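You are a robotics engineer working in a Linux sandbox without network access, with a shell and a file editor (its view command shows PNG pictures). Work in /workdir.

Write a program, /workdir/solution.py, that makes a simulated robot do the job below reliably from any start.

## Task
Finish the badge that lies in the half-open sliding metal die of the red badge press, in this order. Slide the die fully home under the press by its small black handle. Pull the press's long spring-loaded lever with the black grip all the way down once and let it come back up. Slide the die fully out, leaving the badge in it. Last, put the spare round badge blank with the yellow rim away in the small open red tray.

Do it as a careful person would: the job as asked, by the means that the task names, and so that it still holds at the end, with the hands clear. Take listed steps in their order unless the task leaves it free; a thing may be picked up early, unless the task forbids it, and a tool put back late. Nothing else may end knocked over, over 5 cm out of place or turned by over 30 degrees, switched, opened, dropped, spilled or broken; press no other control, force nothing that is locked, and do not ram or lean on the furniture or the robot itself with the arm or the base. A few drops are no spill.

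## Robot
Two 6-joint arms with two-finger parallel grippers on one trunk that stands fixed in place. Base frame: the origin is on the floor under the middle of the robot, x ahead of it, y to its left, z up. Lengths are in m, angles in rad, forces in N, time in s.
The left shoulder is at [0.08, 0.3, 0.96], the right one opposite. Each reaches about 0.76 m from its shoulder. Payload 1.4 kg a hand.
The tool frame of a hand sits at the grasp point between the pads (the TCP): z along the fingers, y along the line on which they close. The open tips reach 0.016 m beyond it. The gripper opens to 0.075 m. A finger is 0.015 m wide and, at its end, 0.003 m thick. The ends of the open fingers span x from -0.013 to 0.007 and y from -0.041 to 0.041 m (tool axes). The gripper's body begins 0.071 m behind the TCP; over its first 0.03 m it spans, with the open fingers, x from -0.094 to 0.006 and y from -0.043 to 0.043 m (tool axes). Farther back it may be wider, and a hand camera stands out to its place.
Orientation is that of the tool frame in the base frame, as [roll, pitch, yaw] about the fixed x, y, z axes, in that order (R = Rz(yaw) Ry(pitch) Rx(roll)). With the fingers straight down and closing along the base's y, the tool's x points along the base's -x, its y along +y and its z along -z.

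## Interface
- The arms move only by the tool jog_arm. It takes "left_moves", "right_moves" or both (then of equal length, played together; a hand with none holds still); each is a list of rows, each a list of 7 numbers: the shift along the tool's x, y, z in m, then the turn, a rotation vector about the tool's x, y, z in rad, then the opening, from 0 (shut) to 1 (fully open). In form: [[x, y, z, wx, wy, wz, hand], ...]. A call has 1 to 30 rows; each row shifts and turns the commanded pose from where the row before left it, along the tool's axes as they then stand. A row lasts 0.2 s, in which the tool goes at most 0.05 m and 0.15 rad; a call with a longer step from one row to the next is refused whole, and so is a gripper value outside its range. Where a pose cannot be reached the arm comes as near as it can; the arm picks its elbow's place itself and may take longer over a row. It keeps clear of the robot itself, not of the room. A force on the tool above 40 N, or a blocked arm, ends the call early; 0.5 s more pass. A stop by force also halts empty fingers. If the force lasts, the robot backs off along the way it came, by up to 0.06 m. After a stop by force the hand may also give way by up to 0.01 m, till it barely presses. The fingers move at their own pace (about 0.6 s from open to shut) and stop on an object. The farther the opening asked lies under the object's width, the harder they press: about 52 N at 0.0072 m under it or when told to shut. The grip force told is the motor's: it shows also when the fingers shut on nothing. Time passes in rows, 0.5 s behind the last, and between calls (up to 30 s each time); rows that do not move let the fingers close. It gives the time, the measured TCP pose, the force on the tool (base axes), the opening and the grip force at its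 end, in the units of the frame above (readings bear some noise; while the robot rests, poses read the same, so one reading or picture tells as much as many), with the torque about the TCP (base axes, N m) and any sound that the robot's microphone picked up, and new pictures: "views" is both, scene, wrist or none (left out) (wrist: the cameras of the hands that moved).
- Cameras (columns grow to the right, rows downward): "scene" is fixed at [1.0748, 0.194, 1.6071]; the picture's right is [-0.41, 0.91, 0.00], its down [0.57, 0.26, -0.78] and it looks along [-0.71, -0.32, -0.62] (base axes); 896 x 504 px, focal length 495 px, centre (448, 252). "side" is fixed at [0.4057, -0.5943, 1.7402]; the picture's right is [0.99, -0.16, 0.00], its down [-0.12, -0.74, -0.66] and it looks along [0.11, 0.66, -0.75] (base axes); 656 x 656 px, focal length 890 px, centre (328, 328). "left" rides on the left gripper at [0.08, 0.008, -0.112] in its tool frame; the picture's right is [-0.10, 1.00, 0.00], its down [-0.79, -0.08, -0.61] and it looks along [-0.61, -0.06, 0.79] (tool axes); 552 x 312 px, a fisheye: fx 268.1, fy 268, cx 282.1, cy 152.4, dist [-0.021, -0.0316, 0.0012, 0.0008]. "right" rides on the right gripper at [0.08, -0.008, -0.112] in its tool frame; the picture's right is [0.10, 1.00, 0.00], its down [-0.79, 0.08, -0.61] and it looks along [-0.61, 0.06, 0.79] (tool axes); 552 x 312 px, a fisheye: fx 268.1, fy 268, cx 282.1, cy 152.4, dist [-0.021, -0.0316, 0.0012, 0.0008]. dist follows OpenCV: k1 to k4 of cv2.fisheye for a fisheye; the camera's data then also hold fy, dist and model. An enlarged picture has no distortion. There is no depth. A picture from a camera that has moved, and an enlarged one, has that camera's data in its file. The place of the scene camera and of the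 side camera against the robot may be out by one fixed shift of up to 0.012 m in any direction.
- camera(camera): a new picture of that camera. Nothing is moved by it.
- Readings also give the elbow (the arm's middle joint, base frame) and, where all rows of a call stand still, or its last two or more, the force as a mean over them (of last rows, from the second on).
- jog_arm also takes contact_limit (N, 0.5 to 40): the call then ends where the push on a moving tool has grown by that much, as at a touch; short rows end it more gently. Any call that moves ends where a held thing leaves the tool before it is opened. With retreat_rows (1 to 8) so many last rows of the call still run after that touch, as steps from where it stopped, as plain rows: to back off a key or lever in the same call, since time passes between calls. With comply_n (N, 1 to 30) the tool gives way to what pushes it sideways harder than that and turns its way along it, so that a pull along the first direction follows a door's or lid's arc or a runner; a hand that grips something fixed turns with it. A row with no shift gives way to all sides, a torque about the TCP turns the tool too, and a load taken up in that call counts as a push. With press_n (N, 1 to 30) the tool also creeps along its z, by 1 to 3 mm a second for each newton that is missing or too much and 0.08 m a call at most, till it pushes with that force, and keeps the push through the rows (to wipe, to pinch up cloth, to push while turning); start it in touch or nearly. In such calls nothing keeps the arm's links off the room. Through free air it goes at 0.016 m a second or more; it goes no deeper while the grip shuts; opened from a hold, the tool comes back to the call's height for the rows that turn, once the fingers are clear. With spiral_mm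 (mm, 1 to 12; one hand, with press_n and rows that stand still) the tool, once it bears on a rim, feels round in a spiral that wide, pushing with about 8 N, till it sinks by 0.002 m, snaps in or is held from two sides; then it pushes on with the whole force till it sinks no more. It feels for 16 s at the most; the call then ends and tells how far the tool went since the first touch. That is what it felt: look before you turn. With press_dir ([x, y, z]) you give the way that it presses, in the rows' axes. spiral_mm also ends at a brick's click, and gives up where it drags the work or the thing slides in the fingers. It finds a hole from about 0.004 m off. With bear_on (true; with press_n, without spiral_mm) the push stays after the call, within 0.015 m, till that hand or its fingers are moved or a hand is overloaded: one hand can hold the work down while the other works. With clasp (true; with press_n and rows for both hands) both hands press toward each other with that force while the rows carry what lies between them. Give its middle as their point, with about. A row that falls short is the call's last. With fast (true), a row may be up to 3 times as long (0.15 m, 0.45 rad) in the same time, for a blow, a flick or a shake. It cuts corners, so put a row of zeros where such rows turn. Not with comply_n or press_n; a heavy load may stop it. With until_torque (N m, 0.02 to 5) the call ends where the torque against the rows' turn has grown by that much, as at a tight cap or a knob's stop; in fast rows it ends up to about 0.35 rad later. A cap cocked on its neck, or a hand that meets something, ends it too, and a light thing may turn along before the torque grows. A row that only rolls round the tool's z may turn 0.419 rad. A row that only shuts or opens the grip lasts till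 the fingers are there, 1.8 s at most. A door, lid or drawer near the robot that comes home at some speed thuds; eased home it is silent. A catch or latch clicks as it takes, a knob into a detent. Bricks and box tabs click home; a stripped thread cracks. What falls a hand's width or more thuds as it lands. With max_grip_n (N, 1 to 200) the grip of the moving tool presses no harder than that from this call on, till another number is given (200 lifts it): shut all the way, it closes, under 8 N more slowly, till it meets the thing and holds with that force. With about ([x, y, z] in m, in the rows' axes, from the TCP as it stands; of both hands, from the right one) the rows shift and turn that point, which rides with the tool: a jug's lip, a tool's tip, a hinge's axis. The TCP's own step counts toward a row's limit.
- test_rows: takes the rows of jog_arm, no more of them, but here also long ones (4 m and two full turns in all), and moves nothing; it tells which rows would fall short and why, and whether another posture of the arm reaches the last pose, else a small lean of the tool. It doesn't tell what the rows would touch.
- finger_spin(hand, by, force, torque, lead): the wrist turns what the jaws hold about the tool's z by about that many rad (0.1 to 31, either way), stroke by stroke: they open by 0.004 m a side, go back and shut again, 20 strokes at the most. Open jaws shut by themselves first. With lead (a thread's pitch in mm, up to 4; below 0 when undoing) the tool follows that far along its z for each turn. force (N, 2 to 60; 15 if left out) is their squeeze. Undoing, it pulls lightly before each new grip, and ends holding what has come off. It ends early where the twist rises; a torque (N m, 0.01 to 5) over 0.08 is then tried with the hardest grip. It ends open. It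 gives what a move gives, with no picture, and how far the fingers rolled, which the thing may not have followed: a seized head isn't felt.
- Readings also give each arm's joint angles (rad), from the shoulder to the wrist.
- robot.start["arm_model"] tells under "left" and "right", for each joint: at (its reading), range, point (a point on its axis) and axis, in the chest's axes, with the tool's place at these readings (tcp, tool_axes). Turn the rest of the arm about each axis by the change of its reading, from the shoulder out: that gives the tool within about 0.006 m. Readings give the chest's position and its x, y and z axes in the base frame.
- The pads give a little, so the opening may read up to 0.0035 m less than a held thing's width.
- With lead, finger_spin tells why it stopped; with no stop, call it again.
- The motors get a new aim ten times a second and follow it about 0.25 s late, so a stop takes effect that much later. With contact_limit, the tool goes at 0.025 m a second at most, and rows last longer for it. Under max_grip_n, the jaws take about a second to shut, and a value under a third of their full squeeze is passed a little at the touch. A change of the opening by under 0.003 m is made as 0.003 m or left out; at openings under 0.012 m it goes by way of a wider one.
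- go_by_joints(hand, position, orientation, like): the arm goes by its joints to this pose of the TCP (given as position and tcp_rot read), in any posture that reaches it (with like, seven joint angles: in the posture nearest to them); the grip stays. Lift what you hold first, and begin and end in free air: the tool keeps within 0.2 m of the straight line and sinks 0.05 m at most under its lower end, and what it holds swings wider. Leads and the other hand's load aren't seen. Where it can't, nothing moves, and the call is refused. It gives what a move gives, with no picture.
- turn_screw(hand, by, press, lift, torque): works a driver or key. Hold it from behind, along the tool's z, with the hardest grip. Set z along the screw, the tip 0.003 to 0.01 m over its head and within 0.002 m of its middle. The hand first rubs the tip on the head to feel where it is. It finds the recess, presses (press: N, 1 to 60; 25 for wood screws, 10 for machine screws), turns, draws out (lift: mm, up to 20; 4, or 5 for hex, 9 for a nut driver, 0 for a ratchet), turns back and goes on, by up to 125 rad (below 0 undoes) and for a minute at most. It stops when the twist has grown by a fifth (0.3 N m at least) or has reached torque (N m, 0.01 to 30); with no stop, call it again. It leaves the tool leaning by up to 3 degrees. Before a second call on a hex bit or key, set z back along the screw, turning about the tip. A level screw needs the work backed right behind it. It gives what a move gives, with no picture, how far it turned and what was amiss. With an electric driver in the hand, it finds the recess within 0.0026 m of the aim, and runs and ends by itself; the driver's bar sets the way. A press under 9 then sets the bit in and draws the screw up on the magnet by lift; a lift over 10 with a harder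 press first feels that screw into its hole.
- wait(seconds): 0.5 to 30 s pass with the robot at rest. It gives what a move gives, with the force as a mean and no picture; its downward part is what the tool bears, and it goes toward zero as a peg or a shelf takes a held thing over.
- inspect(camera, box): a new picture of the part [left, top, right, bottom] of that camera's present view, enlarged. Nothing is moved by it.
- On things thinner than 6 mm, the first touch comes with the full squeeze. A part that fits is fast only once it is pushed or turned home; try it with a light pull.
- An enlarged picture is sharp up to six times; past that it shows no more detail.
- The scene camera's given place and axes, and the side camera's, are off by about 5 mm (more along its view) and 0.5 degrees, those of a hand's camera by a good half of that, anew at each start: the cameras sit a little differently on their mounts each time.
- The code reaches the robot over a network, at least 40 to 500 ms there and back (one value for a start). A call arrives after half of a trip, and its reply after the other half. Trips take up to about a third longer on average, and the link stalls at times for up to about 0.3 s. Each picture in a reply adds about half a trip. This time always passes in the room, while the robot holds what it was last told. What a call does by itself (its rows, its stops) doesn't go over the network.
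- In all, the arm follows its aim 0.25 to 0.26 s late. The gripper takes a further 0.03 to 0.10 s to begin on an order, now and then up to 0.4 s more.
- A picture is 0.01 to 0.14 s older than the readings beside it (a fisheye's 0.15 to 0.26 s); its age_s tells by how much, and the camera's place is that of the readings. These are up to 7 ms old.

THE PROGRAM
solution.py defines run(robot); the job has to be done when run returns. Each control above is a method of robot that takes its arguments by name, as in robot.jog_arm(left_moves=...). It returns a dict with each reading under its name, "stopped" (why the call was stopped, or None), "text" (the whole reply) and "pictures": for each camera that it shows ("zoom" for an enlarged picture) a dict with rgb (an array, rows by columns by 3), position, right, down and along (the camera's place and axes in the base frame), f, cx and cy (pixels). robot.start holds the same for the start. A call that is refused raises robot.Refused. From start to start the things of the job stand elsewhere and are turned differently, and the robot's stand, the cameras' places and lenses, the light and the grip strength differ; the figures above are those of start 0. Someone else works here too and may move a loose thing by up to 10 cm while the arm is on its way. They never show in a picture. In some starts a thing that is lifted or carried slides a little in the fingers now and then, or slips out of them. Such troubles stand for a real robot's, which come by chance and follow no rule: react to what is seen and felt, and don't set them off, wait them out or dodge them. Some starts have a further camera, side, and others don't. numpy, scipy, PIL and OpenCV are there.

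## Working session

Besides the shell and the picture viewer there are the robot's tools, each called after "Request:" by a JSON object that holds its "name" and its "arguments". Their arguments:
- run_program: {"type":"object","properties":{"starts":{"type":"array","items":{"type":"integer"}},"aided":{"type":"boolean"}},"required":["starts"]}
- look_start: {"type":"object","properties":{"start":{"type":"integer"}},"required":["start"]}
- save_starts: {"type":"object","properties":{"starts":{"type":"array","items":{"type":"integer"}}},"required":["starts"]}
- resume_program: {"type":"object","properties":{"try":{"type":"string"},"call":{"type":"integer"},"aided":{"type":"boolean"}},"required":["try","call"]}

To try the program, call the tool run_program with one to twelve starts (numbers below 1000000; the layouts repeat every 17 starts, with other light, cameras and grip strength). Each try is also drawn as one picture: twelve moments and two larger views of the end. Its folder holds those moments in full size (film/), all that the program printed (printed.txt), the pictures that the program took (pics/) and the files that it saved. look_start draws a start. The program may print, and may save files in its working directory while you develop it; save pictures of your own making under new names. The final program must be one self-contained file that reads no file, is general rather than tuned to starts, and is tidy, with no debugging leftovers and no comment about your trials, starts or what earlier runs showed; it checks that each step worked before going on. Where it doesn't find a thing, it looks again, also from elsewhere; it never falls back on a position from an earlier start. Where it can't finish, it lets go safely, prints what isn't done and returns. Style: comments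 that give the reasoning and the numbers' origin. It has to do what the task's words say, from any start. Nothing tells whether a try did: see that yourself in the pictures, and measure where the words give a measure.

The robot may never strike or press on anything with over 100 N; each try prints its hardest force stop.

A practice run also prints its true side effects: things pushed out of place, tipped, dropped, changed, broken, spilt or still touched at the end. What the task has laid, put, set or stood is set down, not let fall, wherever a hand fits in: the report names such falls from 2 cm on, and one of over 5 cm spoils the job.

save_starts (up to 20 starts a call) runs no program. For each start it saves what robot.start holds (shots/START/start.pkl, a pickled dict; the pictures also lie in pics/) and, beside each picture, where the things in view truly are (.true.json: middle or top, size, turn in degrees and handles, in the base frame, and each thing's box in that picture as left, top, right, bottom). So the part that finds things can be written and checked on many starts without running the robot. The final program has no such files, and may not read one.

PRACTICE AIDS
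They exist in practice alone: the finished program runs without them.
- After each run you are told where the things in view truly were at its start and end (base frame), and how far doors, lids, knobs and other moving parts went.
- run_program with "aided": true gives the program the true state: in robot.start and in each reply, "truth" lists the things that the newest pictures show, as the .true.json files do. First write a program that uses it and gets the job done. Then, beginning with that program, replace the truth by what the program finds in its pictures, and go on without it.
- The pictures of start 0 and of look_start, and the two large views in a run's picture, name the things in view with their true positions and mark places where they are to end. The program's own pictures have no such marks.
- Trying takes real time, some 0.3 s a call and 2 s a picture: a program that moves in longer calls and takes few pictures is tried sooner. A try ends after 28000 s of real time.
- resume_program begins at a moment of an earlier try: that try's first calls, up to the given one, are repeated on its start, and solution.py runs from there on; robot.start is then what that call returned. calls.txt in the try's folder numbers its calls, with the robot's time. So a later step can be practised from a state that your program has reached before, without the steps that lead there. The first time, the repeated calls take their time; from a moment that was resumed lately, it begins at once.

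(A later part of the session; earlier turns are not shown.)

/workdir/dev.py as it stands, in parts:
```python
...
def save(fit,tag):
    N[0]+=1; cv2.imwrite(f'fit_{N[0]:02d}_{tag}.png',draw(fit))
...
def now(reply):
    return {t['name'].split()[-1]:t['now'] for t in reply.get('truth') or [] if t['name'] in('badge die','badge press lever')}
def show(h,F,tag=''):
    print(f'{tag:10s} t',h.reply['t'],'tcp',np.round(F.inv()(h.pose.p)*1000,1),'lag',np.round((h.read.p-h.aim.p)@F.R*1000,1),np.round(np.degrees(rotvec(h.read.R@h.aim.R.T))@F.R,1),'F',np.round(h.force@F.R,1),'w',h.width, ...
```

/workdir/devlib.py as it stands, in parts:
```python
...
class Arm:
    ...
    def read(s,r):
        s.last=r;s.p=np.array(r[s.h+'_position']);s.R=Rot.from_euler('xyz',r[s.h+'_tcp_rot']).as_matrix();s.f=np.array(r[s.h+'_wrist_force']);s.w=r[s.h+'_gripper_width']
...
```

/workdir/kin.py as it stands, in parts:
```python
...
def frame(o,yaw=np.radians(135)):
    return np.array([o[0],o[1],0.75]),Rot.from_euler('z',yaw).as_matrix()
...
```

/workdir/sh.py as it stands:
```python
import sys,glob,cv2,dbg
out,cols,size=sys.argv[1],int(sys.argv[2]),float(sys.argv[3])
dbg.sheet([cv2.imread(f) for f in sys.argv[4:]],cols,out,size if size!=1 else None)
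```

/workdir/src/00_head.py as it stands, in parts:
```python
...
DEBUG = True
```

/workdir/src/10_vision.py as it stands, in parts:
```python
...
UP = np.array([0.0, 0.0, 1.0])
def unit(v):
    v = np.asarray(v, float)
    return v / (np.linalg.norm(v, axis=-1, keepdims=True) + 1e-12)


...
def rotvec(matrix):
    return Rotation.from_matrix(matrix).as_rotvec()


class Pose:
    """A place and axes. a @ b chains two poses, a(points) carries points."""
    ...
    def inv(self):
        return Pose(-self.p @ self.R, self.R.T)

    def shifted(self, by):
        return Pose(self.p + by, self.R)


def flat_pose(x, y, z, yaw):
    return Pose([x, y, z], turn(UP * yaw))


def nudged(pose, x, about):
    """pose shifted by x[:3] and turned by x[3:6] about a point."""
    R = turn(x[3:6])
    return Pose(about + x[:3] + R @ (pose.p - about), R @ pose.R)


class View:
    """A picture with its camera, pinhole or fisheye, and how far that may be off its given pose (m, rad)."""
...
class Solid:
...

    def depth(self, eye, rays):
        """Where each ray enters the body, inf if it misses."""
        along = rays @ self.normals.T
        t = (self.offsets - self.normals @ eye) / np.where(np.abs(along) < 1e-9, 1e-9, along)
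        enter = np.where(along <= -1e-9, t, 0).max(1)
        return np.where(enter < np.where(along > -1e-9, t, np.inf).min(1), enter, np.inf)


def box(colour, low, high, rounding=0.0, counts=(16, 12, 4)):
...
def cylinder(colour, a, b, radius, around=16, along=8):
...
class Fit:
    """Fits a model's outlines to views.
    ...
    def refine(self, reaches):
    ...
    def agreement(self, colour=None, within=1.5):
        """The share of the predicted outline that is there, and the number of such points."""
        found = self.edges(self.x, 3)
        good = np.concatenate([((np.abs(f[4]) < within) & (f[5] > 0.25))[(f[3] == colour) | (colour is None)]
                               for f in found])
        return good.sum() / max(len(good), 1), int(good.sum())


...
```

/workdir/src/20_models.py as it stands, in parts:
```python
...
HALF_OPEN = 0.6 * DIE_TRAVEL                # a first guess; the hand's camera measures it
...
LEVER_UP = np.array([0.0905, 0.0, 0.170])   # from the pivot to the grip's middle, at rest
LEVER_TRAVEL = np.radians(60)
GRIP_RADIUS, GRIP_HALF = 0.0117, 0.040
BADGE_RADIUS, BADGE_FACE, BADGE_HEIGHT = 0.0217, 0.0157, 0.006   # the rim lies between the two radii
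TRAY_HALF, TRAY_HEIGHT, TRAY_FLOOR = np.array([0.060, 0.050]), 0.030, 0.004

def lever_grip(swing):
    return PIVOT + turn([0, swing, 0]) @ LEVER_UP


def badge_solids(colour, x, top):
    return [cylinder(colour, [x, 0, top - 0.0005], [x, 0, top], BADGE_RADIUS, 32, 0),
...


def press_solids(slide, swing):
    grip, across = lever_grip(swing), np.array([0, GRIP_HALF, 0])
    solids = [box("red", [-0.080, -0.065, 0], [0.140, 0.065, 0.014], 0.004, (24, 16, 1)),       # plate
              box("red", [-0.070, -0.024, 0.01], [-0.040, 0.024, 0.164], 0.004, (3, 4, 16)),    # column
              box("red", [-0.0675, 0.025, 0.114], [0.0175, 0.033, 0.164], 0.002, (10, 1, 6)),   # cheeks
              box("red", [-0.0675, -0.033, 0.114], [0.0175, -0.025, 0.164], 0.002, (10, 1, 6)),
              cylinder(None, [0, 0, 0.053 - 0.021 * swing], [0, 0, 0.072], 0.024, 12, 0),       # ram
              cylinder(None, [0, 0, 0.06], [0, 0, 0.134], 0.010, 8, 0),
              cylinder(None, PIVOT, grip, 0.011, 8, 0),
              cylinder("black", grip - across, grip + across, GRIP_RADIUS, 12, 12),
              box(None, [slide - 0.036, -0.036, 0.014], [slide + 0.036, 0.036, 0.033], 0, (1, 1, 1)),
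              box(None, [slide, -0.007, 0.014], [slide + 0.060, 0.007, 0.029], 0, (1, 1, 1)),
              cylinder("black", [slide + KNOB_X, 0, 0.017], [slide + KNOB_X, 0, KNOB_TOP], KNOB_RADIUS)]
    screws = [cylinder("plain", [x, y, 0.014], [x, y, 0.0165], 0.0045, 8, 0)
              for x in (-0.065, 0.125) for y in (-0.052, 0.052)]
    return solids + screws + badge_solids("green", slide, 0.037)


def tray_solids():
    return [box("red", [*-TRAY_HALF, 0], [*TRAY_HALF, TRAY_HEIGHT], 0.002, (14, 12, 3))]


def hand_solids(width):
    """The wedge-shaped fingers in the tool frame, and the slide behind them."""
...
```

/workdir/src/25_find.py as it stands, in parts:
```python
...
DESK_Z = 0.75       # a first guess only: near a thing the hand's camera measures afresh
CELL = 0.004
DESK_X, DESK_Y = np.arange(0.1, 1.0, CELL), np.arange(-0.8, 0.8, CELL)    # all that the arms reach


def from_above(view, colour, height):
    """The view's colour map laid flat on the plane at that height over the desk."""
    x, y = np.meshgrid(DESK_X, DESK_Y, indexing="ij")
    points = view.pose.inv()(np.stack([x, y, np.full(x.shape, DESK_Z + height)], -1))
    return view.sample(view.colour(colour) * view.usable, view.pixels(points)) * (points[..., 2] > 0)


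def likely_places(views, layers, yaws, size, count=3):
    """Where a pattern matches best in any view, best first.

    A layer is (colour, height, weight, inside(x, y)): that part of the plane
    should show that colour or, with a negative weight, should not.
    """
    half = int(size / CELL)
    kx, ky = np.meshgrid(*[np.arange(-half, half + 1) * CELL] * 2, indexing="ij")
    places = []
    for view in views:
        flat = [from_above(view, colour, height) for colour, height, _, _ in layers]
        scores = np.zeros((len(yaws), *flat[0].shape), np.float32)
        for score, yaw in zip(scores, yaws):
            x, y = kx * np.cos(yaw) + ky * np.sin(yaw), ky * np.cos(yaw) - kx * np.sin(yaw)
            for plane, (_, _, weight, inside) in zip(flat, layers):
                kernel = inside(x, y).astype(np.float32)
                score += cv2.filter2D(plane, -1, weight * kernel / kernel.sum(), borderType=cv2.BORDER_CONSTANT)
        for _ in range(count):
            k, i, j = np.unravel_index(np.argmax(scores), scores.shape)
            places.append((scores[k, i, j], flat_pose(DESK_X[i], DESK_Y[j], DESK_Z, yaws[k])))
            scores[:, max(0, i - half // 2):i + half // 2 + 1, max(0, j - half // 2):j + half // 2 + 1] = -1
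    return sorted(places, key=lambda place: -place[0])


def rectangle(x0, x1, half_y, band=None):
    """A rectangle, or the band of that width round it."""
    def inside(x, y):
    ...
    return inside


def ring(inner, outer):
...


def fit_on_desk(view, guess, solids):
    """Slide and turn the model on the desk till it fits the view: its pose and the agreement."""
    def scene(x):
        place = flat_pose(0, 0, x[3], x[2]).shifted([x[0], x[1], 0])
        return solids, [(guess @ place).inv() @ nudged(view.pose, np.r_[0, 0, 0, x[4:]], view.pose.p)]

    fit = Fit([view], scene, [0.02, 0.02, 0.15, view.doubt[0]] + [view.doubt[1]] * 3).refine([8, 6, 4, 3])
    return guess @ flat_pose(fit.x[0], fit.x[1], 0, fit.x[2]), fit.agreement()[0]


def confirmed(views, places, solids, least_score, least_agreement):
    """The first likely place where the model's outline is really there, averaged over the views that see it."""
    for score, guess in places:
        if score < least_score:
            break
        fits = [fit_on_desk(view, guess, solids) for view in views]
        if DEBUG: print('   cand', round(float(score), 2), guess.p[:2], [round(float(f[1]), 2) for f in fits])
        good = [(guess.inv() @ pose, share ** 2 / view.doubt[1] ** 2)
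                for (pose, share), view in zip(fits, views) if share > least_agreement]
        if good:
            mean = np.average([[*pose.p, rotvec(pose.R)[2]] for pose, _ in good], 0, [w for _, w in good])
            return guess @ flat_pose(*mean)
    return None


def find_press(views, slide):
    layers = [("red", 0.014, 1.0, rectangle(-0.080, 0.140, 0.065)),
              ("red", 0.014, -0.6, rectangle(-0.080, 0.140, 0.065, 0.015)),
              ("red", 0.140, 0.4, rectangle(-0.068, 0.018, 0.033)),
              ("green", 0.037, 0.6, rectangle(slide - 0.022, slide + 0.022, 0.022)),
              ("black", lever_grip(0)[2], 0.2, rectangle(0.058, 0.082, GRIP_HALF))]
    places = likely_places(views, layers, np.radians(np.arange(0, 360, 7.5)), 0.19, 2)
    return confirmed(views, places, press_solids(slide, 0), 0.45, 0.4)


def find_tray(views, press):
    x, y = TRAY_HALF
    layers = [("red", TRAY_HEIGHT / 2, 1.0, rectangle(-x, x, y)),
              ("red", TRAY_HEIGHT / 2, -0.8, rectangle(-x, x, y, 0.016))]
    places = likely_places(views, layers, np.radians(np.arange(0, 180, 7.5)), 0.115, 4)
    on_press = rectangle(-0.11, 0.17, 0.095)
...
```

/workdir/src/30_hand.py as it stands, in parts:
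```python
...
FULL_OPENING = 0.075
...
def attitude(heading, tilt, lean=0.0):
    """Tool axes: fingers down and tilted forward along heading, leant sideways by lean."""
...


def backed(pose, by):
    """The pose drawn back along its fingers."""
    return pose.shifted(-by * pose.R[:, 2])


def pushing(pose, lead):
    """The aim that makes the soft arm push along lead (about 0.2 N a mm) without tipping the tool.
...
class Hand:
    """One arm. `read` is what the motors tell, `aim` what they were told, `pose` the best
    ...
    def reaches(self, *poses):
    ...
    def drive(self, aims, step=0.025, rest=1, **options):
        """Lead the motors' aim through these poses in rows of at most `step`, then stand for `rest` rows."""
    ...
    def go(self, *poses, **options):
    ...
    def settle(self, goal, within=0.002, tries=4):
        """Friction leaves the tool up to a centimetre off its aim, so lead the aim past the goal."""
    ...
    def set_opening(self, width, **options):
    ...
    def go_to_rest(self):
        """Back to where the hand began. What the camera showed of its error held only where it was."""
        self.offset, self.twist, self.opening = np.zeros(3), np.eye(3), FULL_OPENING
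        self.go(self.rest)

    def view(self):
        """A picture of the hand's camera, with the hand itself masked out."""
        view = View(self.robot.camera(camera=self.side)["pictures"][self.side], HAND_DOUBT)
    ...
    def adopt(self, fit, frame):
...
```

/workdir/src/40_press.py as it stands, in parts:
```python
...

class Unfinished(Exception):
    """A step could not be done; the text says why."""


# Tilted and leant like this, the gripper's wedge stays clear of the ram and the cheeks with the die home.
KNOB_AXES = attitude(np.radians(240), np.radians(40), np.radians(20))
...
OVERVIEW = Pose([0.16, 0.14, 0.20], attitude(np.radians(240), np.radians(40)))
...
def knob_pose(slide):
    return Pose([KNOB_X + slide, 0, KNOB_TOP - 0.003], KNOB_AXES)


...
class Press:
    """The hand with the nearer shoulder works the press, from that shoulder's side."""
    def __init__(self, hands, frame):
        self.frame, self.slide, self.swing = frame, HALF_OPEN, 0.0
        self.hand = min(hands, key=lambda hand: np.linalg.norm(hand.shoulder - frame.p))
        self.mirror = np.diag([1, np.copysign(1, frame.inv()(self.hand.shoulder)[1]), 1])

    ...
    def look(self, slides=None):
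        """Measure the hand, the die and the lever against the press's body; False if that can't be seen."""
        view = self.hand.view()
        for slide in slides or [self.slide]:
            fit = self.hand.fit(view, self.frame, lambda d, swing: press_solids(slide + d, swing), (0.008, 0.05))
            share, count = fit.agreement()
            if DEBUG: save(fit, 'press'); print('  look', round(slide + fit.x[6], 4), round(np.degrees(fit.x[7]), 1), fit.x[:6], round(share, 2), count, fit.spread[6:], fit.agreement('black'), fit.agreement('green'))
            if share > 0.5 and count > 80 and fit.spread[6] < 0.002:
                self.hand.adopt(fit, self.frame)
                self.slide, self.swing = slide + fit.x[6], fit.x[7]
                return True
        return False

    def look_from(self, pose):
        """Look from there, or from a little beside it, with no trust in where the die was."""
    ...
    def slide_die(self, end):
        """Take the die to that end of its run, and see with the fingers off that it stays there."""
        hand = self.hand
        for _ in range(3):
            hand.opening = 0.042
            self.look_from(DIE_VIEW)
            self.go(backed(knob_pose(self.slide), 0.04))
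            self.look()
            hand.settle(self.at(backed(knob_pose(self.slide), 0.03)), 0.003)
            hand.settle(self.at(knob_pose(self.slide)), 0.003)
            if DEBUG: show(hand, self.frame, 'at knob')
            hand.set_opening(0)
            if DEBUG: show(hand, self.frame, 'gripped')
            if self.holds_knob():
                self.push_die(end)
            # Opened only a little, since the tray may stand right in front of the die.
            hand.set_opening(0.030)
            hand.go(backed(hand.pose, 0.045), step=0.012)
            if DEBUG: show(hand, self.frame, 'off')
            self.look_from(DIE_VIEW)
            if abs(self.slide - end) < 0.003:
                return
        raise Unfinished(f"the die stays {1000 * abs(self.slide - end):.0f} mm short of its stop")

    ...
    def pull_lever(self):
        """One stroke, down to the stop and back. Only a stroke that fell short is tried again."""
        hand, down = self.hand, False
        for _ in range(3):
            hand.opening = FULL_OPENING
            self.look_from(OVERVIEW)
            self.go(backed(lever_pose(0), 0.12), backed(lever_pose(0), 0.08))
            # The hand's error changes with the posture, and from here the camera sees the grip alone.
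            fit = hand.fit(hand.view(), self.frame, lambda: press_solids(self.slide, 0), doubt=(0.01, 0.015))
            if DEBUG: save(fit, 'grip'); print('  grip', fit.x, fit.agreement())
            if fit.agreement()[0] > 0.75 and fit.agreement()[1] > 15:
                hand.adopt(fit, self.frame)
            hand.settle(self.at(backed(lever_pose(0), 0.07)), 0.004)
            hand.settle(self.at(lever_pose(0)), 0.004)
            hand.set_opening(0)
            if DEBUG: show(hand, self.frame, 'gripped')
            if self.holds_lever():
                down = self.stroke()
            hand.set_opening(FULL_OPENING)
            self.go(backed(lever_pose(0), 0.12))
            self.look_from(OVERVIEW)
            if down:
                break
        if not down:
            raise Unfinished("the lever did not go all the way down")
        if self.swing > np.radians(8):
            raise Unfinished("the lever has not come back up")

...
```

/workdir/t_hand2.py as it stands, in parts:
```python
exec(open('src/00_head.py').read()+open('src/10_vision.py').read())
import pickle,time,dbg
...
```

View /workdir/runs/009_start2/film.png

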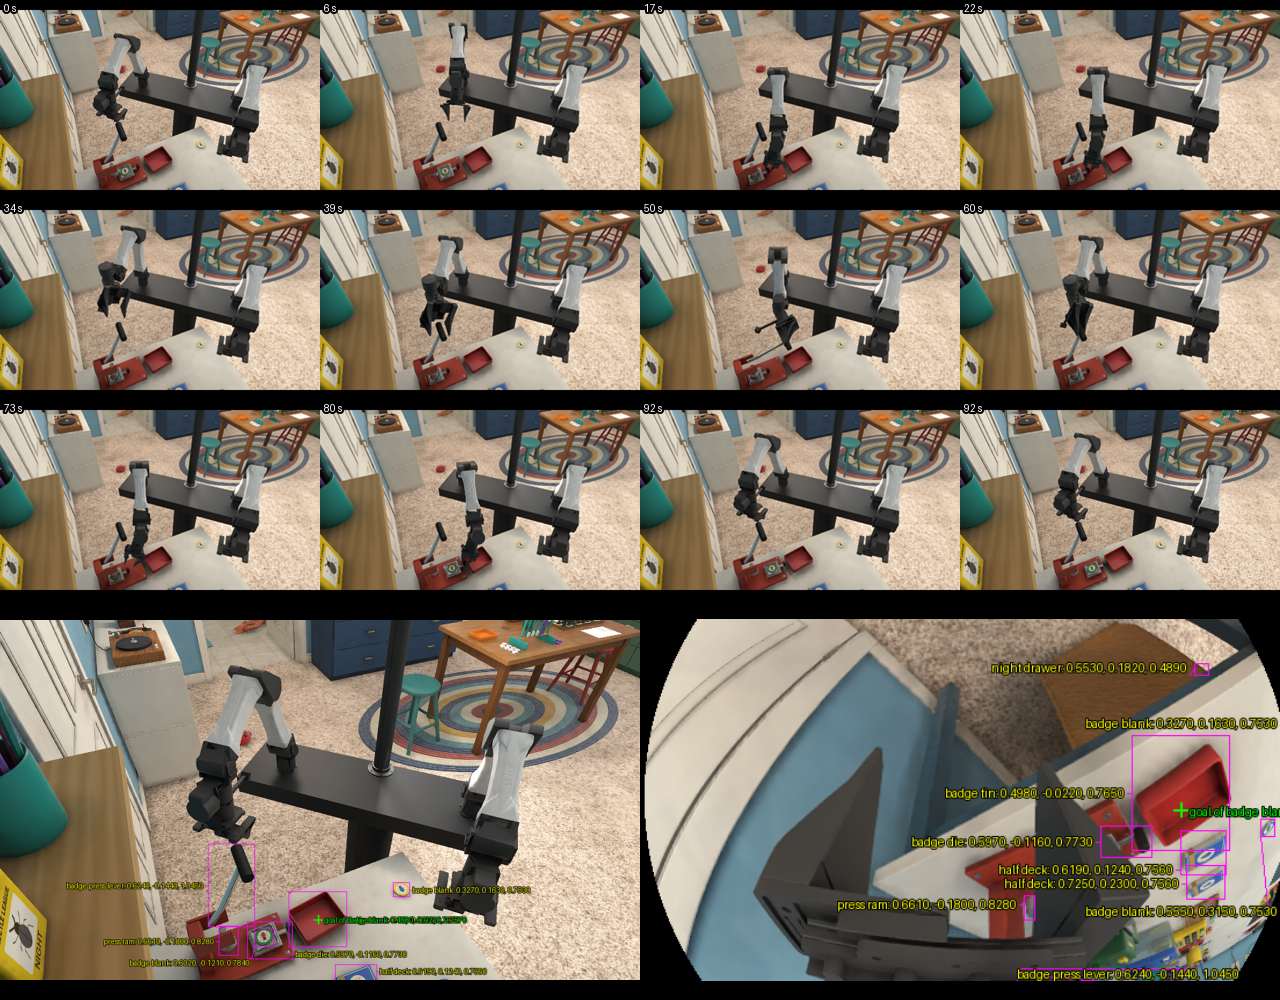

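```bash
cd /workdir && python3 - <<'E'
s=open('src/20_models.py').read()
s=s.replace("LEVER_TRAVEL = np.radians(60)","LEVER_TRAVEL = np.radians(57.3)             # till the ram meets the badge in the die")
s=s.replace('''def lever_grip(swing):''','''def lever_grip(swing=0.0):''')
s=s.replace('''def press_solids(slide, swing):
    grip, across = lever_grip(swing), np.array([0, GRIP_HALF, 0])''','''def press_solids(slide):
    grip, across = lever_grip(), np.array([0, GRIP_HALF, 0])''')
s=s.replace("cylinder(None, [0, 0, 0.053 - 0.021 * swing], [0, 0, 0.072], 0.024, 12, 0),       # ram","cylinder(None, [0, 0, 0.053], [0, 0, 0.072], 0.024, 12, 0),                       # ram")
s=s.replace('''def tray_solids():''','''def blank_solids():
    return badge_solids("yellow", 0, BADGE_HEIGHT)


def tray_solids():''')
s+='''

def hand_bulk(width):
    """Points on all of a hand that could knock against something: gripper, camera and wrist motors."""
    solids = hand_solids(width) + [box(None, [0.066, -0.025, -0.141], [0.100, 0.025, -0.107], 0, (2, 2, 2)),
                                   box(None, [-0.145, -0.04, -0.26], [0.0, 0.04, -0.13], 0, (6, 4, 6))]
    return np.vstack([solid.points for solid in solids])
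'''
open('src/20_models.py','w').write(s)

s=open('src/10_vision.py').read()
s=s.replace('''    def depth(self, eye, rays):''','''    def distance(self, points):
        """How far the nearest of these points is from the body, at least."""
        return (points @ self.normals.T - self.offsets).max(1).min()

    def depth(self, eye, rays):''')
open('src/10_vision.py','w').write(s)

s=open('src/25_find.py').read()
s=s[:s.index('def fit_on_desk')]+'''def fit_on_desk(view, guess, solids):
    """Slide and turn the model on the desk till it fits the view: its pose and the agreement."""
    def scene(x):
        place = flat_pose(0, 0, x[3], x[2]).shifted([x[0], x[1], 0])
        return solids, [(guess @ place).inv() @ nudged(view.pose, np.r_[0, 0, 0, x[4:]], view.pose.p)]

    fit = Fit([view], scene, [0.02, 0.02, 0.15, view.doubt[0]] + [view.doubt[1]] * 3).refine([8, 6, 4, 3])
    share, count = fit.agreement()
    return guess @ flat_pose(fit.x[0], fit.x[1], 0, fit.x[2]), share * (count >= 15)


def confirmed(views, places, solids, least_score, least_agreement, yaws=(0.0,)):
    """The first likely place where the model's outline is really there, averaged over the views that see it."""
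    for score, place in places:
        if score < least_score:
            break
        trials = [[fit_on_desk(view, place @ flat_pose(0, 0, 0, yaw), solids) for view in views] for yaw in yaws]
        fits = max(trials, key=lambda trial: sum(share ** 2 for _, share in trial))
        if DEBUG: print('   cand', round(float(score), 2), place.p[:2], [[round(float(f[1]), 2) for f in t] for t in trials])
        good = [(pose, share ** 2 / view.doubt[1] ** 2)
                for (pose, share), view in zip(fits, views) if share > least_agreement]
        if good:
            near = [good[0][0].inv() @ pose for pose, _ in good]
            mean = np.average([[*pose.p, rotvec(pose.R)[2]] for pose in near], 0, [weight for _, weight in good])
            return good[0][0] @ flat_pose(*mean)
    return None


def find_press(views):
    layers = [("red", 0.014, 1.0, rectangle(-0.080, 0.140, 0.065)),
              ("red", 0.014, -0.6, rectangle(-0.080, 0.140, 0.065, 0.015)),
              ("red", 0.140, 0.4, rectangle(-0.068, 0.018, 0.033)),
              ("green", 0.037, 0.6, rectangle(HALF_OPEN - 0.022, HALF_OPEN + 0.022, 0.022)),
              ("black", lever_grip()[2], 0.2, rectangle(0.058, 0.082, GRIP_HALF))]
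    places = likely_places(views, layers, np.radians(np.arange(0, 360, 7.5)), 0.19, 2)
    return confirmed(views, places, press_solids(HALF_OPEN), 0.45, 0.4)


def find_tray(views, allowed):
    x, y = TRAY_HALF
    layers = [("red", TRAY_HEIGHT / 2, 1.0, rectangle(-x, x, y)),
              ("red", TRAY_HEIGHT / 2, -0.8, rectangle(-x, x, y, 0.016))]
    places = likely_places(views, layers, np.radians(np.arange(0, 180, 7.5)), 0.115, allowed=allowed)
    # Seen aslant, the height of the walls can make the short side look like the long one.
    return confirmed(views, places, tray_solids(), 0.3, 0.45, (0.0, np.pi / 2))


def find_blank(views, allowed):
    layers = [("yellow", BADGE_HEIGHT, 1.0, ring(BADGE_FACE, BADGE_RADIUS)),
              ("yellow", BADGE_HEIGHT, -0.7, ring(0, 0.010)),
              ("yellow", BADGE_HEIGHT, -1.0, ring(0.028, 0.038))]
    places = likely_places(views, layers, [0.0], 0.04, allowed=allowed)
    return confirmed(views, places, blank_solids(), 0.15, 0.45)
'''
s=s.replace('''DESK_X, DESK_Y = np.arange(0.1, 1.0, CELL), np.arange(-0.8, 0.8, CELL)    # all that the arms reach
''','''# A grid of places on the desk that covers all that the arms reach.
DESK = np.stack(np.meshgrid(np.arange(0.1, 1.0, CELL), np.arange(-0.8, 0.8, CELL), [DESK_Z], indexing="ij"), -1)[:, :, 0]
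''')
s=s.replace('''    x, y = np.meshgrid(DESK_X, DESK_Y, indexing="ij")
    points = view.pose.inv()(np.stack([x, y, np.full(x.shape, DESK_Z + height)], -1))
''','''    points = view.pose.inv()(DESK + height * UP)
''')
s=s.replace('''def likely_places(views, layers, yaws, size, count=3):
    """Where a pattern matches best in any view, best first.
''','''def within(point, radius):
    """The cells of the desk that lie that near to a point, seen from above."""
    return np.linalg.norm(DESK[..., :2] - point[:2], axis=-1) < radius


def likely_places(views, layers, yaws, size, count=3, allowed=True):
    """The allowed cells where a pattern matches best in any view, best first.
''')
s=s.replace('''        for _ in range(count):
''','''        scores *= allowed
        for _ in range(count):
''')
s=s.replace("flat_pose(DESK_X[i], DESK_Y[j], DESK_Z, yaws[k])","flat_pose(*DESK[i, j], yaws[k])")
open('src/25_find.py','w').write(s)

s=open('src/40_press.py').read()
s=s.replace("self.frame, self.slide, self.swing = frame, HALF_OPEN, 0.0","self.frame, self.slide = frame, HALF_OPEN")
s=s.replace('''"""Measure the hand, the die and the lever against the press's body; False if that can't be seen."""''','''"""Measure the hand and the die against the press's body; False if that can't be made out."""''')
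s=s.replace("lambda d, swing: press_solids(slide + d, swing), (0.008, 0.05))","lambda more: press_solids(slide + more), [0.008])")
s=s.replace("round(np.degrees(fit.x[7]), 1), ","").replace(", fit.agreement('black'), fit.agreement('green'))",")")
s=s.replace("self.slide, self.swing = slide + fit.x[6], fit.x[7]","self.slide = slide + fit.x[6]")
s=s.replace("press_solids(self.slide, 0)","press_solids(self.slide)")
s=s.replace("KNOB_TOP - 0.003","KNOB_TOP - 0.002")
s=s.replace('''            self.look_from(OVERVIEW)
            if down:
                break
        if not down:
            raise Unfinished("the lever did not go all the way down")
        if self.swing > np.radians(8):
            raise Unfinished("the lever has not come back up")
''','''            self.look_from(OVERVIEW)
            if down:
                return
        raise Unfinished("the lever did not go all the way down")
''')
s=s.replace("self.reply[self","XX")
open('src/40_press.py','w').write(s)
E
cat > src/35_search.py <<'E'
# ---------------------------------------------------------------- searching

class Unfinished(Exception):
    """A step could not be done; the text says why."""


# Where the left hand goes to look round (the right one opposite): x, y, heading and tilt in degrees.
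# All are 0.27 m over the desk and close to the shoulder, so clear of whatever stands on the desk.
LOOKOUTS = [(0.33, 0.40, -45, 25), (0.32, 0.36, -50, 0), (0.25, 0.55, 20, 10), (0.34, 0.33, -5, 25)]


def fixed_views(robot):
    names = [name for name in ("scene", "side") if name in robot.start["pictures"]]
    return [View(robot.camera(camera=name)["pictures"][name]) for name in names]


def search(robot, free_hands, find, what):
    """Ask the fixed cameras; failing that, move the free hands about, which also uncovers what they hid."""
    found = find(fixed_views(robot))
    for x, y, heading, tilt in LOOKOUTS if found is None else []:
        for hand in free_hands:
            sign = np.sign(hand.shoulder[1])
            hand.go(Pose([x, sign * y, DESK_Z + 0.27], attitude(np.radians(sign * heading), np.radians(tilt))))
        found = find(fixed_views(robot)) or find([hand.view() for hand in free_hands])
        if found:
            break
    for hand in free_hands:
        hand.go_to_rest()
    if found is None:
        raise Unfinished(f"no camera shows {what}")
    if DEBUG: print('found', what, found.p, np.degrees(rotvec(found.R)[2]))
    return found
E
python3 - <<'E'
s=open('/workdir/src/40_press.py').read()
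s=s.replace('''
class Unfinished(Exception):
    """A step could not be done; the text says why."""

''','')
open('/workdir/src/40_press.py','w').write(s)
s=open('/workdir/src/30_hand.py').read()
s=s.replace('''        self.offset, self.twist, self.opening = np.zeros(3), np.eye(3), FULL_OPENING
        self.go(self.rest)
''','''        self.offset, self.twist, self.opening = np.zeros(3), np.eye(3), FULL_OPENING
        if self.aim is not self.rest:
            self.go(self.rest)
            self.aim = self.read if self.stopped else self.rest
''')
open('/workdir/src/30_hand.py','w').write(s)
E
cat > src/50_blank.py <<'E'
# ---------------------------------------------------------------- putting the blank away

FINGERTIP = np.array([0.006, 0.0, 0.0165])  # the edge of the fingers' ends that is lowest when tilted
PINCH = np.array([0.001, 0.0, 0.0135])      # the middle of the part of the pads that a flat thing touches
PINCH_OPENING = 0.064                       # 10 mm of room on either side of the blank
CARRY_HEIGHT = TRAY_HEIGHT + 0.017          # over the tray's wall by more than the arm sags
REACH = 0.72                                # from a shoulder along the desk, with the tool tilted far


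def pinch_pose(point, axes):
    """The fingertips rest on the plane of the point, with the point between the pads."""
    return Pose([*(point - axes @ PINCH)[:2], point[2] - (axes @ FINGERTIP)[2]], axes)


def least_tilt(distance):
    """Straight down an arm reaches 0.47 m along the desk; farther out the tool has to point forward."""
    return np.radians(np.interp(distance, [0.43, 0.55, 0.61, 0.69], [10, 25, 35, 50]))


class Blank:
    """Takes the blank by its rim and sets it down on the tray's floor."""

    def __init__(self, robot, hands, press):
        self.robot, self.hands, self.press = robot, hands, press
        in_reach = np.any([within(hand.shoulder, REACH) for hand in hands], axis=0)
        on_press = rectangle(-0.10, 0.16, 0.085)(*np.moveaxis(press.frame.inv()(DESK), -1, 0)[:2])
        self.allowed = in_reach & ~on_press
        self.hand = self.blank = self.tray = None

    def put_away(self):
        for _ in range(6):
            self.tray = self.search_tray(self.hands)
            self.blank = search(self.robot, self.hands, lambda views: find_blank(views, self.allowed), "the blank")
            # The hand that did not work the press has the press in front of it rather than under it.
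            self.hand = min(self.hands, key=lambda hand: 0.08 * (hand is self.press.hand) + max(
                self.distance(hand, self.blank), self.distance(hand, self.tray)))
            if self.in_tray(self.blank):
                self.go_look(self.blank, self.choose_axes(self.blank.p, 0.0))
            elif self.pick() and self.place():
                self.go_look(self.tray, self.hand.pose.R)
            done = self.seen_in_tray()
            self.withdraw()
            if done:
                return
        raise Unfinished("the blank would not stay in the fingers or in the tray")

    def search_tray(self, free_hands):
        return search(self.robot, free_hands, lambda views: find_tray(views, self.allowed), "the tray")

    @staticmethod
    def distance(hand, thing):
        return np.linalg.norm((thing.p - hand.shoulder)[:2])

    def in_tray(self, blank):
        """Inside the walls a blank's middle is a radius from them, outside as much the other way."""
        return bool(np.all(np.abs(self.tray.inv()(blank.p)[:2]) < TRAY_HALF - BADGE_RADIUS / 2))

    def clearance(self, pose, avoid_tray):
        points = pose(hand_bulk(PINCH_OPENING))
        bodies = [(self.press.frame, press_solids(self.press.slide))] + avoid_tray * [(self.tray, tray_solids())]
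        return min(solid.distance(frame.inv()(points)) for frame, solids in bodies for solid in solids)

    def choose_axes(self, point, wanted_tilt, avoid_tray=False):
        """Of the attitudes that the arm reaches there, the plainest that keeps 3 cm from the press and tray."""
        out = (point - self.hand.shoulder)[:2]
        least = least_tilt(np.linalg.norm(out))
        options = []
        for swerve in np.radians(np.arange(-90, 91, 15)):
            for tilt in np.radians([0, 10, 20, 25, 30, 35, 40, 45, 50]):
                axes = attitude(np.arctan2(out[1], out[0]) + swerve, tilt)
                pose = pinch_pose(point, axes)
                room = min(self.clearance(backed(pose, by), avoid_tray) for by in (0, 0.04, 0.10))
                cost = (0.5 * abs(swerve) + abs(tilt - max(wanted_tilt, least)) + 3 * max(0, least - tilt)
                        + 60 * max(0, 0.03 - room))
                options.append((cost, room, pose))
        for cost, room, pose in sorted(options, key=lambda option: option[0])[:60]:
            # The camera's corrections and the push on the desk take the aim up to 15 mm farther.
            farther = pose.shifted([*0.015 * unit(out), -0.01])
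            if room > 0.003 and self.hand.reaches(backed(pose, 0.12), backed(pose, 0.05), pose, farther):
                if DEBUG: print('  axes', self.hand.side, 'cost', round(cost, 2), 'room', round(room, 3), 'tilt', np.degrees(np.arccos(-pose.R[2, 2])).round(), 'heading', np.degrees(np.arctan2(-pose.R[1, 0], -pose.R[0, 0])).round())
                return pose.R
        raise Unfinished("the hand cannot get there without knocking against something")

    def sight(self, find, solids, near, radius):
        """Find a thing in the hand's own picture and measure the hand against it; None if it isn't there."""
        view = self.hand.view()
        found = find([view], self.allowed & within(near.p, radius))
        if found:
            fit = self.hand.fit(view, found, solids, doubt=(0.01, 0.05))
            if DEBUG: save(fit, 'thing'); print('  sight', found.p, np.degrees(rotvec(found.R)[2]).round(), fit.x, np.round(fit.agreement(), 2), 'sd', fit.spread)
            if fit.agreement()[0] > 0.55:
                self.hand.adopt(fit, found)
                return found
        return None

    def pick(self):
        """Come down on the blank in stages, looking at each, since it may be moved meanwhile."""
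        hand = self.hand
        hand.opening = PINCH_OPENING
        # Taken at the tilt that the tray asks for, the blank comes down level there.
        tilt = min(least_tilt(self.distance(hand, self.tray)), np.radians(35))
        for _ in range(4):
            planned = self.blank
            axes = self.choose_axes(planned.p, tilt, avoid_tray=True)
            for back in (0.12, 0.055, 0.025):
                hand.go(backed(pinch_pose(self.blank.p, axes), back))
                if DEBUG: show(hand, Pose(self.blank.p), 'above')
                seen = self.sight(find_blank, blank_solids, self.blank, 0.2)
                if seen is None:
                    return False
                self.blank = seen
                if np.linalg.norm(seen.p - planned.p) > 0.04:
                    break
            else:
                return self.pinch(pinch_pose(self.blank.p, axes))
            hand.go(backed(pinch_pose(planned.p, axes), 0.12))
        return False

    def pinch(self, pose):
        hand = self.hand
        hand.settle(pose.shifted(0.012 * UP))
        if DEBUG: show(hand, Pose(pose.p), 'low')
        # The rim is only 6 mm high, so the fingertips go down till they lean lightly on the desk.
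        hand.drive([pushing(hand.aim, -0.022 * UP)], step=0.006, rest=2)
        if DEBUG: show(hand, Pose(pose.p), 'touch'); self.sight(find_blank, blank_solids, self.blank, 0.2); show(hand, Pose(pinch_pose(self.blank.p, pose.R).p), 'touch')
        hand.set_opening(0)
        if DEBUG: show(hand, Pose(pose.p), 'closed')
        if self.holds():
            hand.go(pose.shifted(CARRY_HEIGHT * UP), step=0.012)
        if DEBUG: show(hand, Pose(pose.p), 'lifted')
        return self.holds()

    def holds(self):
        # The pads give, so the opening reads up to 3.5 mm under the blank's 44 mm.
        return self.hand.opening == 0 and 0.038 < self.hand.width < 0.047

    def place(self):
        hand = self.hand
        tilt = np.arccos(-hand.pose.R[2, 2])
        for _ in range(4):
            planned = self.tray
            axes = self.choose_axes(planned.p + TRAY_FLOOR * UP, tilt)
            ahead = unit([*axes[:2, 2] - axes[:2, 0], 0])
            for short in (0.06, 0.0):
                hand.go(pinch_pose(self.tray.p - short * ahead + CARRY_HEIGHT * UP, axes), step=0.015)
                if DEBUG: show(hand, Pose(self.tray.p), 'carry')
                if not self.holds():
                    return False
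                seen = self.sight(find_tray, tray_solids, self.tray, 0.2)
                self.tray = seen or self.search_tray([other for other in self.hands if other is not hand])
                if seen is None or np.linalg.norm(seen.p - planned.p) > 0.04:
                    break
            else:
                return self.set_down(pinch_pose(self.tray.p + TRAY_FLOOR * UP, axes))
        raise Unfinished("the hand's camera does not make out the tray")

    def set_down(self, pose):
        hand = self.hand
        hand.settle(pose.shifted(0.035 * UP), 0.004)
        hand.drive([pushing(hand.aim, -0.043 * UP)], step=0.008, rest=2)
        if DEBUG: show(hand, Pose(pose.p), 'down')
        hand.set_opening(0.056)
        hand.go(pose.shifted(0.05 * UP), step=0.012)
        return True

    def go_look(self, thing, axes):
        """From 0.11 m up and a little back, the camera sees over the tray's near wall."""
        self.hand.go(backed(pinch_pose(thing.p + 0.06 * UP, axes), 0.06))

    def seen_in_tray(self):
        view = self.hand.view()
        near = self.allowed & within(self.tray.p, 0.15)
        tray, blank = find_tray([view], near), find_blank([view], near)
        if tray is None or blank is None:
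            return False
        self.tray = tray
        if DEBUG: print('  in tray', tray.inv()(blank.p))
        return self.in_tray(blank)

    def withdraw(self):
        """Straight up over all that stands near, then back to rest."""
        hand = self.hand
        hand.go(hand.pose.shifted(max(0, DESK_Z + 0.13 - hand.pose.p[2]) * UP))
        hand.go_to_rest()
E
cat > exp.py <<'E'
def run(robot):
    hands=[Hand(robot,s) for s in ('left','right')]
    P=Press(hands,search(robot,hands,find_press,'the press'))
    Blank(robot,hands,P).put_away()
E
python3 - <<'E'
s=open('/workdir/dev.py').read()
s=s.replace("now(h.reply),","")
open('/workdir/dev.py','w').write(s)
E
./mk.sh exp.py
```

```text
(no output)
```

Request:
{"name": "run_program", "arguments": {"starts": [0,11], "aided": true}}

```text
start 0: the program ran to its end; ended at 37 s after 32 calls; force stops 0; side effects: badge press lever was not taken as far as it goes; picture: runs/010_start0/film.png
truly, at the start (base frame, m): badge die middle [0.657, -0.176, 0.773], slid to 0.05 (shut 0.0, open 0.085); badge press lever middle [0.66, -0.179, 1.045], turned to -0.0 degrees (shut 0.0, open 60.0); badge blank middle [0.354, 0.036, 0.753], turned -168.0 degrees; badge tin middle [0.542, 0.03, 0.765], turned 110.0 degrees; badge blank middle [0.655, 0.344, 0.753], turned -45.0 degrees; badge blank middle [0.661, -0.18, 0.784], turned -45.0 degrees; press ram middle [0.697, -0.216, 0.828], slid to 0.0 (shut -0.001, open 0.022); half deck middle [0.718, 0.153, 0.756], turned -139.0 degrees; half deck middle [0.824, 0.259, 0.756], turned -131.0 degrees
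truly, at the end (base frame, m): badge die middle [0.657, -0.176, 0.773], slid to 0.05 (shut 0.0, open 0.085); badge press lever middle [0.66, -0.179, 1.045], turned to -0.0 degrees (shut 0.0, open 60.0); badge blank middle [0.543, 0.033, 0.757], turned -155.0 degrees; badge tin middle [0.545, 0.033, 0.765], turned 110.0 degrees; badge blank middle [0.655, 0.344, 0.753], turned -45.0 degrees; badge blank middle [0.661, -0.18, 0.784], turned -45.0 degrees; press ram middle [0.697, -0.216, 0.828], slid to 0.0 (shut -0.001, open 0.022); half deck middle [0.718, 0.153, 0.756], turned -139.0 degrees; half deck middle [0.824, 0.259, 0.756], turned -131.0 degrees
truly, parts that move: badge die slides from 0 (shut) to 85 (open) mm: 50 at the start, 50 to 50 on the way, 50 at the end; badge press lever turns from 0 (shut) to 60 (open) degrees: -0 at the start, -0 to -0 on the way, -0 at the end; press ram slides from -1 (shut) to 22 (open) mm: 0 at the start, 0 to 0 on the way, 0 at the end; night drawer slides from 0 (shut) to 270 (open) mm: 0 at the start, 0 to 0 on the way, 0 at the end; card shuffler run button slides from 0 (shut) to 3 (open) mm: -0 at the start, -0 to -0 on the way, -0 at the end; shuffler drawer slides from 0 (shut) to 105 (open) mm: 0 at the start, 0 to 0 on the way, 0 at the end; card shuffler battery cover turns from 0 (shut) to 110 (open) degrees: -0 at the start, -0 to -0 on the way, -0 at the end
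 [-31.6  31.4 128.3] lag [ 0.6  0.3 -2. ] [0.  0.7 0.3] F [ 2.4 -1.4 -0.2] w 0.064 
  mount left [ 0.0001  0.001   0.0013 -0.0005  0.0004 -0.0006] (np.float64(0.8765432098765432), 71)
   cand 0.82 [0.36  0.032] [[1.0]]
  sight [0.3559 0.0321 0.75  ] 0.0 [-0.0012 -0.0005 -0.0024 -0.0106  0.0222 -0.0025] [  1. 112.] sd [0.0036 0.0035 0.0042 0.0296 0.0297 0.0486]
above      t 8.4 tcp [-17.   19.4  69.2] lag [-0.8  3.8 -0.1] [-0.   0.5  0.1] F [-3.2  3.   1.4] w 0.064 
   cand 0.9 [0.356 0.032] [[1.0]]
  sight [0.3546 0.0297 0.75  ] 0.0 [-0.0006 -0.0007 -0.0001 -0.0112  0.0102 -0.0008] [  1. 112.] sd [0.0018 0.0016 0.0023 0.0239 0.0241 0.0496]
above      t 9.7 tcp [-10.4  11.6  41.3] lag [-1.6  3.1  0.3] [ 0.1  0.3 -0.1] F [-2.7  4.3  1.3] w 0.064 
   cand 0.75 [0.356 0.028] [[1.0]]
  sight [0.3549 0.0285 0.75  ] -0.0 [ 0.0005 -0.0007 -0.0007 -0.0081 -0.001  -0.    ] [  1. 112.] sd [0.0012 0.0012 0.0016 0.0207 0.0215 0.0498]
low        t 11.2 tcp [-0.8 -0.3 12.4] lag [-2.3  2.8  0.7] [-0.1  0.5 -0.4] F [-2.9  3.4  1.7] w 0.064 
touch      t 13.0 tcp [ 0.9 -2.2 -1. ] lag [-0.6  0.9  9.3] [-0.1 -0.   0.1] F [-2.4  2.4  5.4] w 0.064 
   cand 0.82 [0.356 0.028] [[1.0]]
  sight [0.3551 0.0284 0.75  ] 0.0 [ 0.0002 -0.0004 -0.0002 -0.0049 -0.0016 -0.    ] [  1. 112.] sd [0.0008 0.0008 0.001  0.0176 0.0181 0.05  ]
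touch      t 13.0 tcp [ 1.1 -2.6 -1.2] lag [-0.6  0.9  9.3] [-0.1 -0.   0.1] F [-2.4  2.4  5.4] w 0.064 
closed     t 14.8 tcp [ 4.6 -5.  -1.3] lag [ 2.9 -1.5  9.2] [-0.6 -0.8  0. ] F [-1.4  1.4  4.2] w 0.042 
lifted     t 16.5 tcp [-1.5  1.7 40. ] lag [-1.5  1.7 -7. ] [0.6 0.6 0.1] F [ 0.6  0.5 -1.9] w 0.042 
  axes left cost 0.04 room 0.086 tilt 25.0 heading -30.0
carry      t 20.7 tcp [-57.4  31.9  67.6] lag [-1.3 -0.5  3.1] [-0.1 -0.5 -0.4] F [-6.3  2.9  0. ] w 0.042 
   cand 0.43 [ 0.564 -0.016] [[0.0], [0.98]]
  sight [0.5416 0.017  0.75  ] 106.0 [-0.0027  0.0029  0.0031  0.0032  0.0039 -0.0224] [ 1. 48.] sd [0.0014 0.0014 0.0025 0.0177 0.0141 0.0123]
carry      t 22.8 tcp [-3.6  2.6 68.6] lag [0.6 0.2 4.1] [-0.3 -0.3 -0.3] F [-6.   4.4  0.4] w 0.042 
   cand 0.75 [0.548 0.028] [[0.54], [0.78]]
  sight [0.5432 0.0227 0.75  ] 107.0 [ 0.0026 -0.0023 -0.0018 -0.0013 -0.0023  0.02  ] [ 0.78 35.  ] sd [0.0019 0.0017 0.0008 0.0283 0.0267 0.0172]
down       t 27.4 tcp [-0.1 -0.5  0.1] lag [ 1.4 -2.1 16.6] [-0.2 -1.2 -0.1] F [-6.4  3.4  3.9] w 0.042 
   cand 0.83 [0.556 0.02 ] [[0.94], [0.44]]
   cand 0.7 [0.548 0.024] [[1.0]]
  in tray [0.0056 0.0066 0.    ]

start 11: the program ran to its end; ended at 35 s after 31 calls; force stops 0; side effects: badge press lever was not taken as far as it goes; picture: runs/010_start11/film.png
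truly, at the start (base frame, m): badge die middle [0.622, -0.141, 0.773], slid to 0.05 (shut 0.0, open 0.085); badge press lever middle [0.624, -0.144, 1.045], turned to -0.0 degrees (shut 0.0, open 60.0); badge blank middle [0.262, 0.142, 0.753], turned 71.0 degrees; badge tin middle [0.49, 0.138, 0.765], turned -134.0 degrees; badge blank middle [0.549, 0.371, 0.753], turned -45.0 degrees; half deck middle [0.612, 0.18, 0.756], turned -139.0 degrees; badge blank middle [0.626, -0.145, 0.784], turned -45.0 degrees; press ram middle [0.661, -0.18, 0.828], slid to 0.0 (shut -0.001, open 0.022); half deck middle [0.718, 0.286, 0.756], turned -131.0 degrees; night drawer middle [0.553, 0.182, 0.489], slid to 0.0 (shut 0.0, open 0.27)
truly, at the end (base frame, m): badge die middle [0.622, -0.141, 0.773], slid to 0.05 (shut 0.0, open 0.085); badge press lever middle [0.624, -0.144, 1.045], turned to -0.0 degrees (shut 0.0, open 60.0); badge blank middle [0.491, 0.133, 0.757], turned 92.0 degrees; badge tin middle [0.489, 0.134, 0.765], turned -133.0 degrees; badge blank middle [0.549, 0.371, 0.753], turned -45.0 degrees; half deck middle [0.612, 0.18, 0.756], turned -139.0 degrees; badge blank middle [0.626, -0.145, 0.784], turned -45.0 degrees; press ram middle [0.661, -0.18, 0.828], slid to 0.0 (shut -0.001, open 0.022); half deck middle [0.718, 0.286, 0.756], turned -131.0 degrees; night drawer middle [0.553, 0.182, 0.489], slid to 0.0 (shut 0.0, open 0.27)
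truly, parts that move: badge die slides from 0 (shut) to 85 (open) mm: 50 at the start, 50 to 50 on the way, 50 at the end; badge press lever turns from 0 (shut) to 60 (open) degrees: -0 at the start, -0 to -0 on the way, -0 at the end; press ram slides from -1 (shut) to 22 (open) mm: 0 at the start, 0 to 0 on the way, 0 at the end; night drawer slides from 0 (shut) to 270 (open) mm: 0 at the start, 0 to 0 on the way, 0 at the end; card shuffler run button slides from 0 (shut) to 3 (open) mm: -0 at the start, -0 to -0 on the way, -0 at the end; shuffler drawer slides from 0 (shut) to 105 (open) mm: 0 at the start, 0 to 0 on the way, 0 at the end; card shuffler battery cover turns from 0 (shut) to 110 (open) degrees: -0 at the start, -0 to -0 on the way, -0 at the end
.5] lag [ 0.7 -0.7  0. ] [-0.1  0.5 -0.2] F [ 2.8 -1.5  0.1] w 0.0639 
  mount left [-0.0006 -0.0007  0.002   0.0007 -0.     -0.0001] (np.float64(0.8641975308641975), 70)
   cand 0.75 [0.256 0.144] [[1.0]]
  sight [0.2597 0.1444 0.75  ] -1.0 [ 0.0006 -0.0003  0.0013 -0.0007 -0.0126  0.0012] [  1. 112.] sd [0.0042 0.0042 0.0034 0.0343 0.0342 0.0498]
above      t 8.3 tcp [-6.7  5.4 74.5] lag [ 1.5 -1.8  3. ] [-0.3 -0.5  0.1] F [-0.5 -0.3  1.8] w 0.0639 
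   cand 0.87 [0.26  0.144] [[1.0]]
  sight [0.2629 0.1442 0.75  ] -0.0 [ 0.0012  0.0001 -0.0009  0.0009 -0.0161  0.0008] [  1. 112.] sd [0.0017 0.0018 0.0022 0.0285 0.0287 0.0499]
above      t 9.6 tcp [-3.4  2.3 44.3] lag [ 1.  -1.4  2.3] [ 0.1 -0.2  0.5] F [-1.4 -0.8  2.1] w 0.0639 
   cand 0.86 [0.264 0.144] [[1.0]]
  sight [0.2631 0.1441 0.75  ] -0.0 [ 0.0001 -0.0002 -0.0005 -0.0024 -0.0006  0.0001] [  1. 112.] sd [0.001  0.0009 0.0015 0.025  0.025  0.05  ]
low        t 11.0 tcp [ 0.7  0.6 12.1] lag [ 1.6 -0.8  2.4] [-0.1 -0.4  0.3] F [-0.6 -0.9  1.9] w 0.0639 
touch      t 12.7 tcp [ 0.7 -0.5 -1.1] lag [ 1.6 -1.9 11.2] [-0.3 -0.6  0.2] F [-2.5  2.5 13. ] w 0.0637 
   cand 0.75 [0.264 0.144] [[1.0]]
  sight [0.263  0.1432 0.75  ] -0.0 [ 0.0009 -0.0001 -0.0003 -0.0028 -0.0078  0.    ] [  1. 112.] sd [0.0007 0.0006 0.0011 0.0208 0.0211 0.05  ]
touch      t 12.7 tcp [ 1.5 -0.6 -1.5] lag [ 1.6 -1.9 11.2] [-0.3 -0.6  0.2] F [-2.5  2.5 13. ] w 0.0637 
closed     t 14.5 tcp [ 2.6 -1.5 -1.7] lag [ 2.7 -2.8 11. ] [-0.6 -0.5  0. ] F [-2.6  0.5 11.4] w 0.0423 
lifted     t 16.2 tcp [-2.   1.8 43.5] lag [-2.   1.8 -3.5] [ 0.2  0.6 -0.1] F [ 0.1  1.1 -2.5] w 0.0423 
  axes left cost 0.06 room 0.113 tilt 10.0 heading -22.0
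carry      t 20.9 tcp [-57.8  21.9  66. ] lag [-0.9 -1.2  1.7] [-0.3 -0.2 -0.6] F [-4.7  1.3  0.1] w 0.0423 
   cand 0.52 [0.508 0.144] [[0.5], [0.8]]
  sight [0.4927 0.1367 0.75  ] -135.0 [ 0.0001  0.0007 -0.0003  0.0005  0.006  -0.0282] [ 0.8 32. ] sd [0.0016 0.0015 0.0025 0.0169 0.023  0.0207]
carry      t 22.9 tcp [-1.4 -0.5 67.6] lag [-0.2 -1.   3.3] [-0.2 -0.3 -0.6] F [-6.1  2.1 -0.1] w 0.0423 
   cand 0.72 [0.492 0.14 ] [[0.89], [0.0]]
  sight [0.4928 0.1364 0.75  ] 46.0 [-0.001  -0.0003  0.0006 -0.0042  0.0117  0.0009] [ 0.89 41.  ] sd [0.0017 0.0015 0.0009 0.0263 0.029  0.0114]
down       t 26.6 tcp [ 1.9 -1.3 -0.9] lag [ 1.8 -2.4 10.4] [-0.6 -0.7 -0.3] F [ 2.3 -0.1  3.4] w 0.0423 
   cand 0.88 [0.496 0.128] [[0.95], [0.36]]
   cand 0.69 [0.496 0.128] [[1.0]]
  in tray [0.0005 0.0062 0.    ]
```

```bash
cd /workdir && python3 sh.py pics/m.png 3 1 runs/010_start0/fit_*.png runs/010_start11/fit_*.png && ls runs/010_start0/pics
```

```text
000_left.json
000_left.png
000_right.json
000_right.png
000_scene.json
000_scene.png
000_side.json
000_side.png
001_scene.json
001_scene.png
002_side.json
002_side.png
003_scene.json
003_scene.png
004_side.json
004_side.png
005_scene.json
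005_scene.png
006_side.json
006_side.png
009_left.json
009_left.png
012_left.json
012_left.png
014_left.json
014_left.png
017_left.json
017_left.png
024_left.json
024_left.png
026_left.json
026_left.png
034_left.json
034_left.png
```

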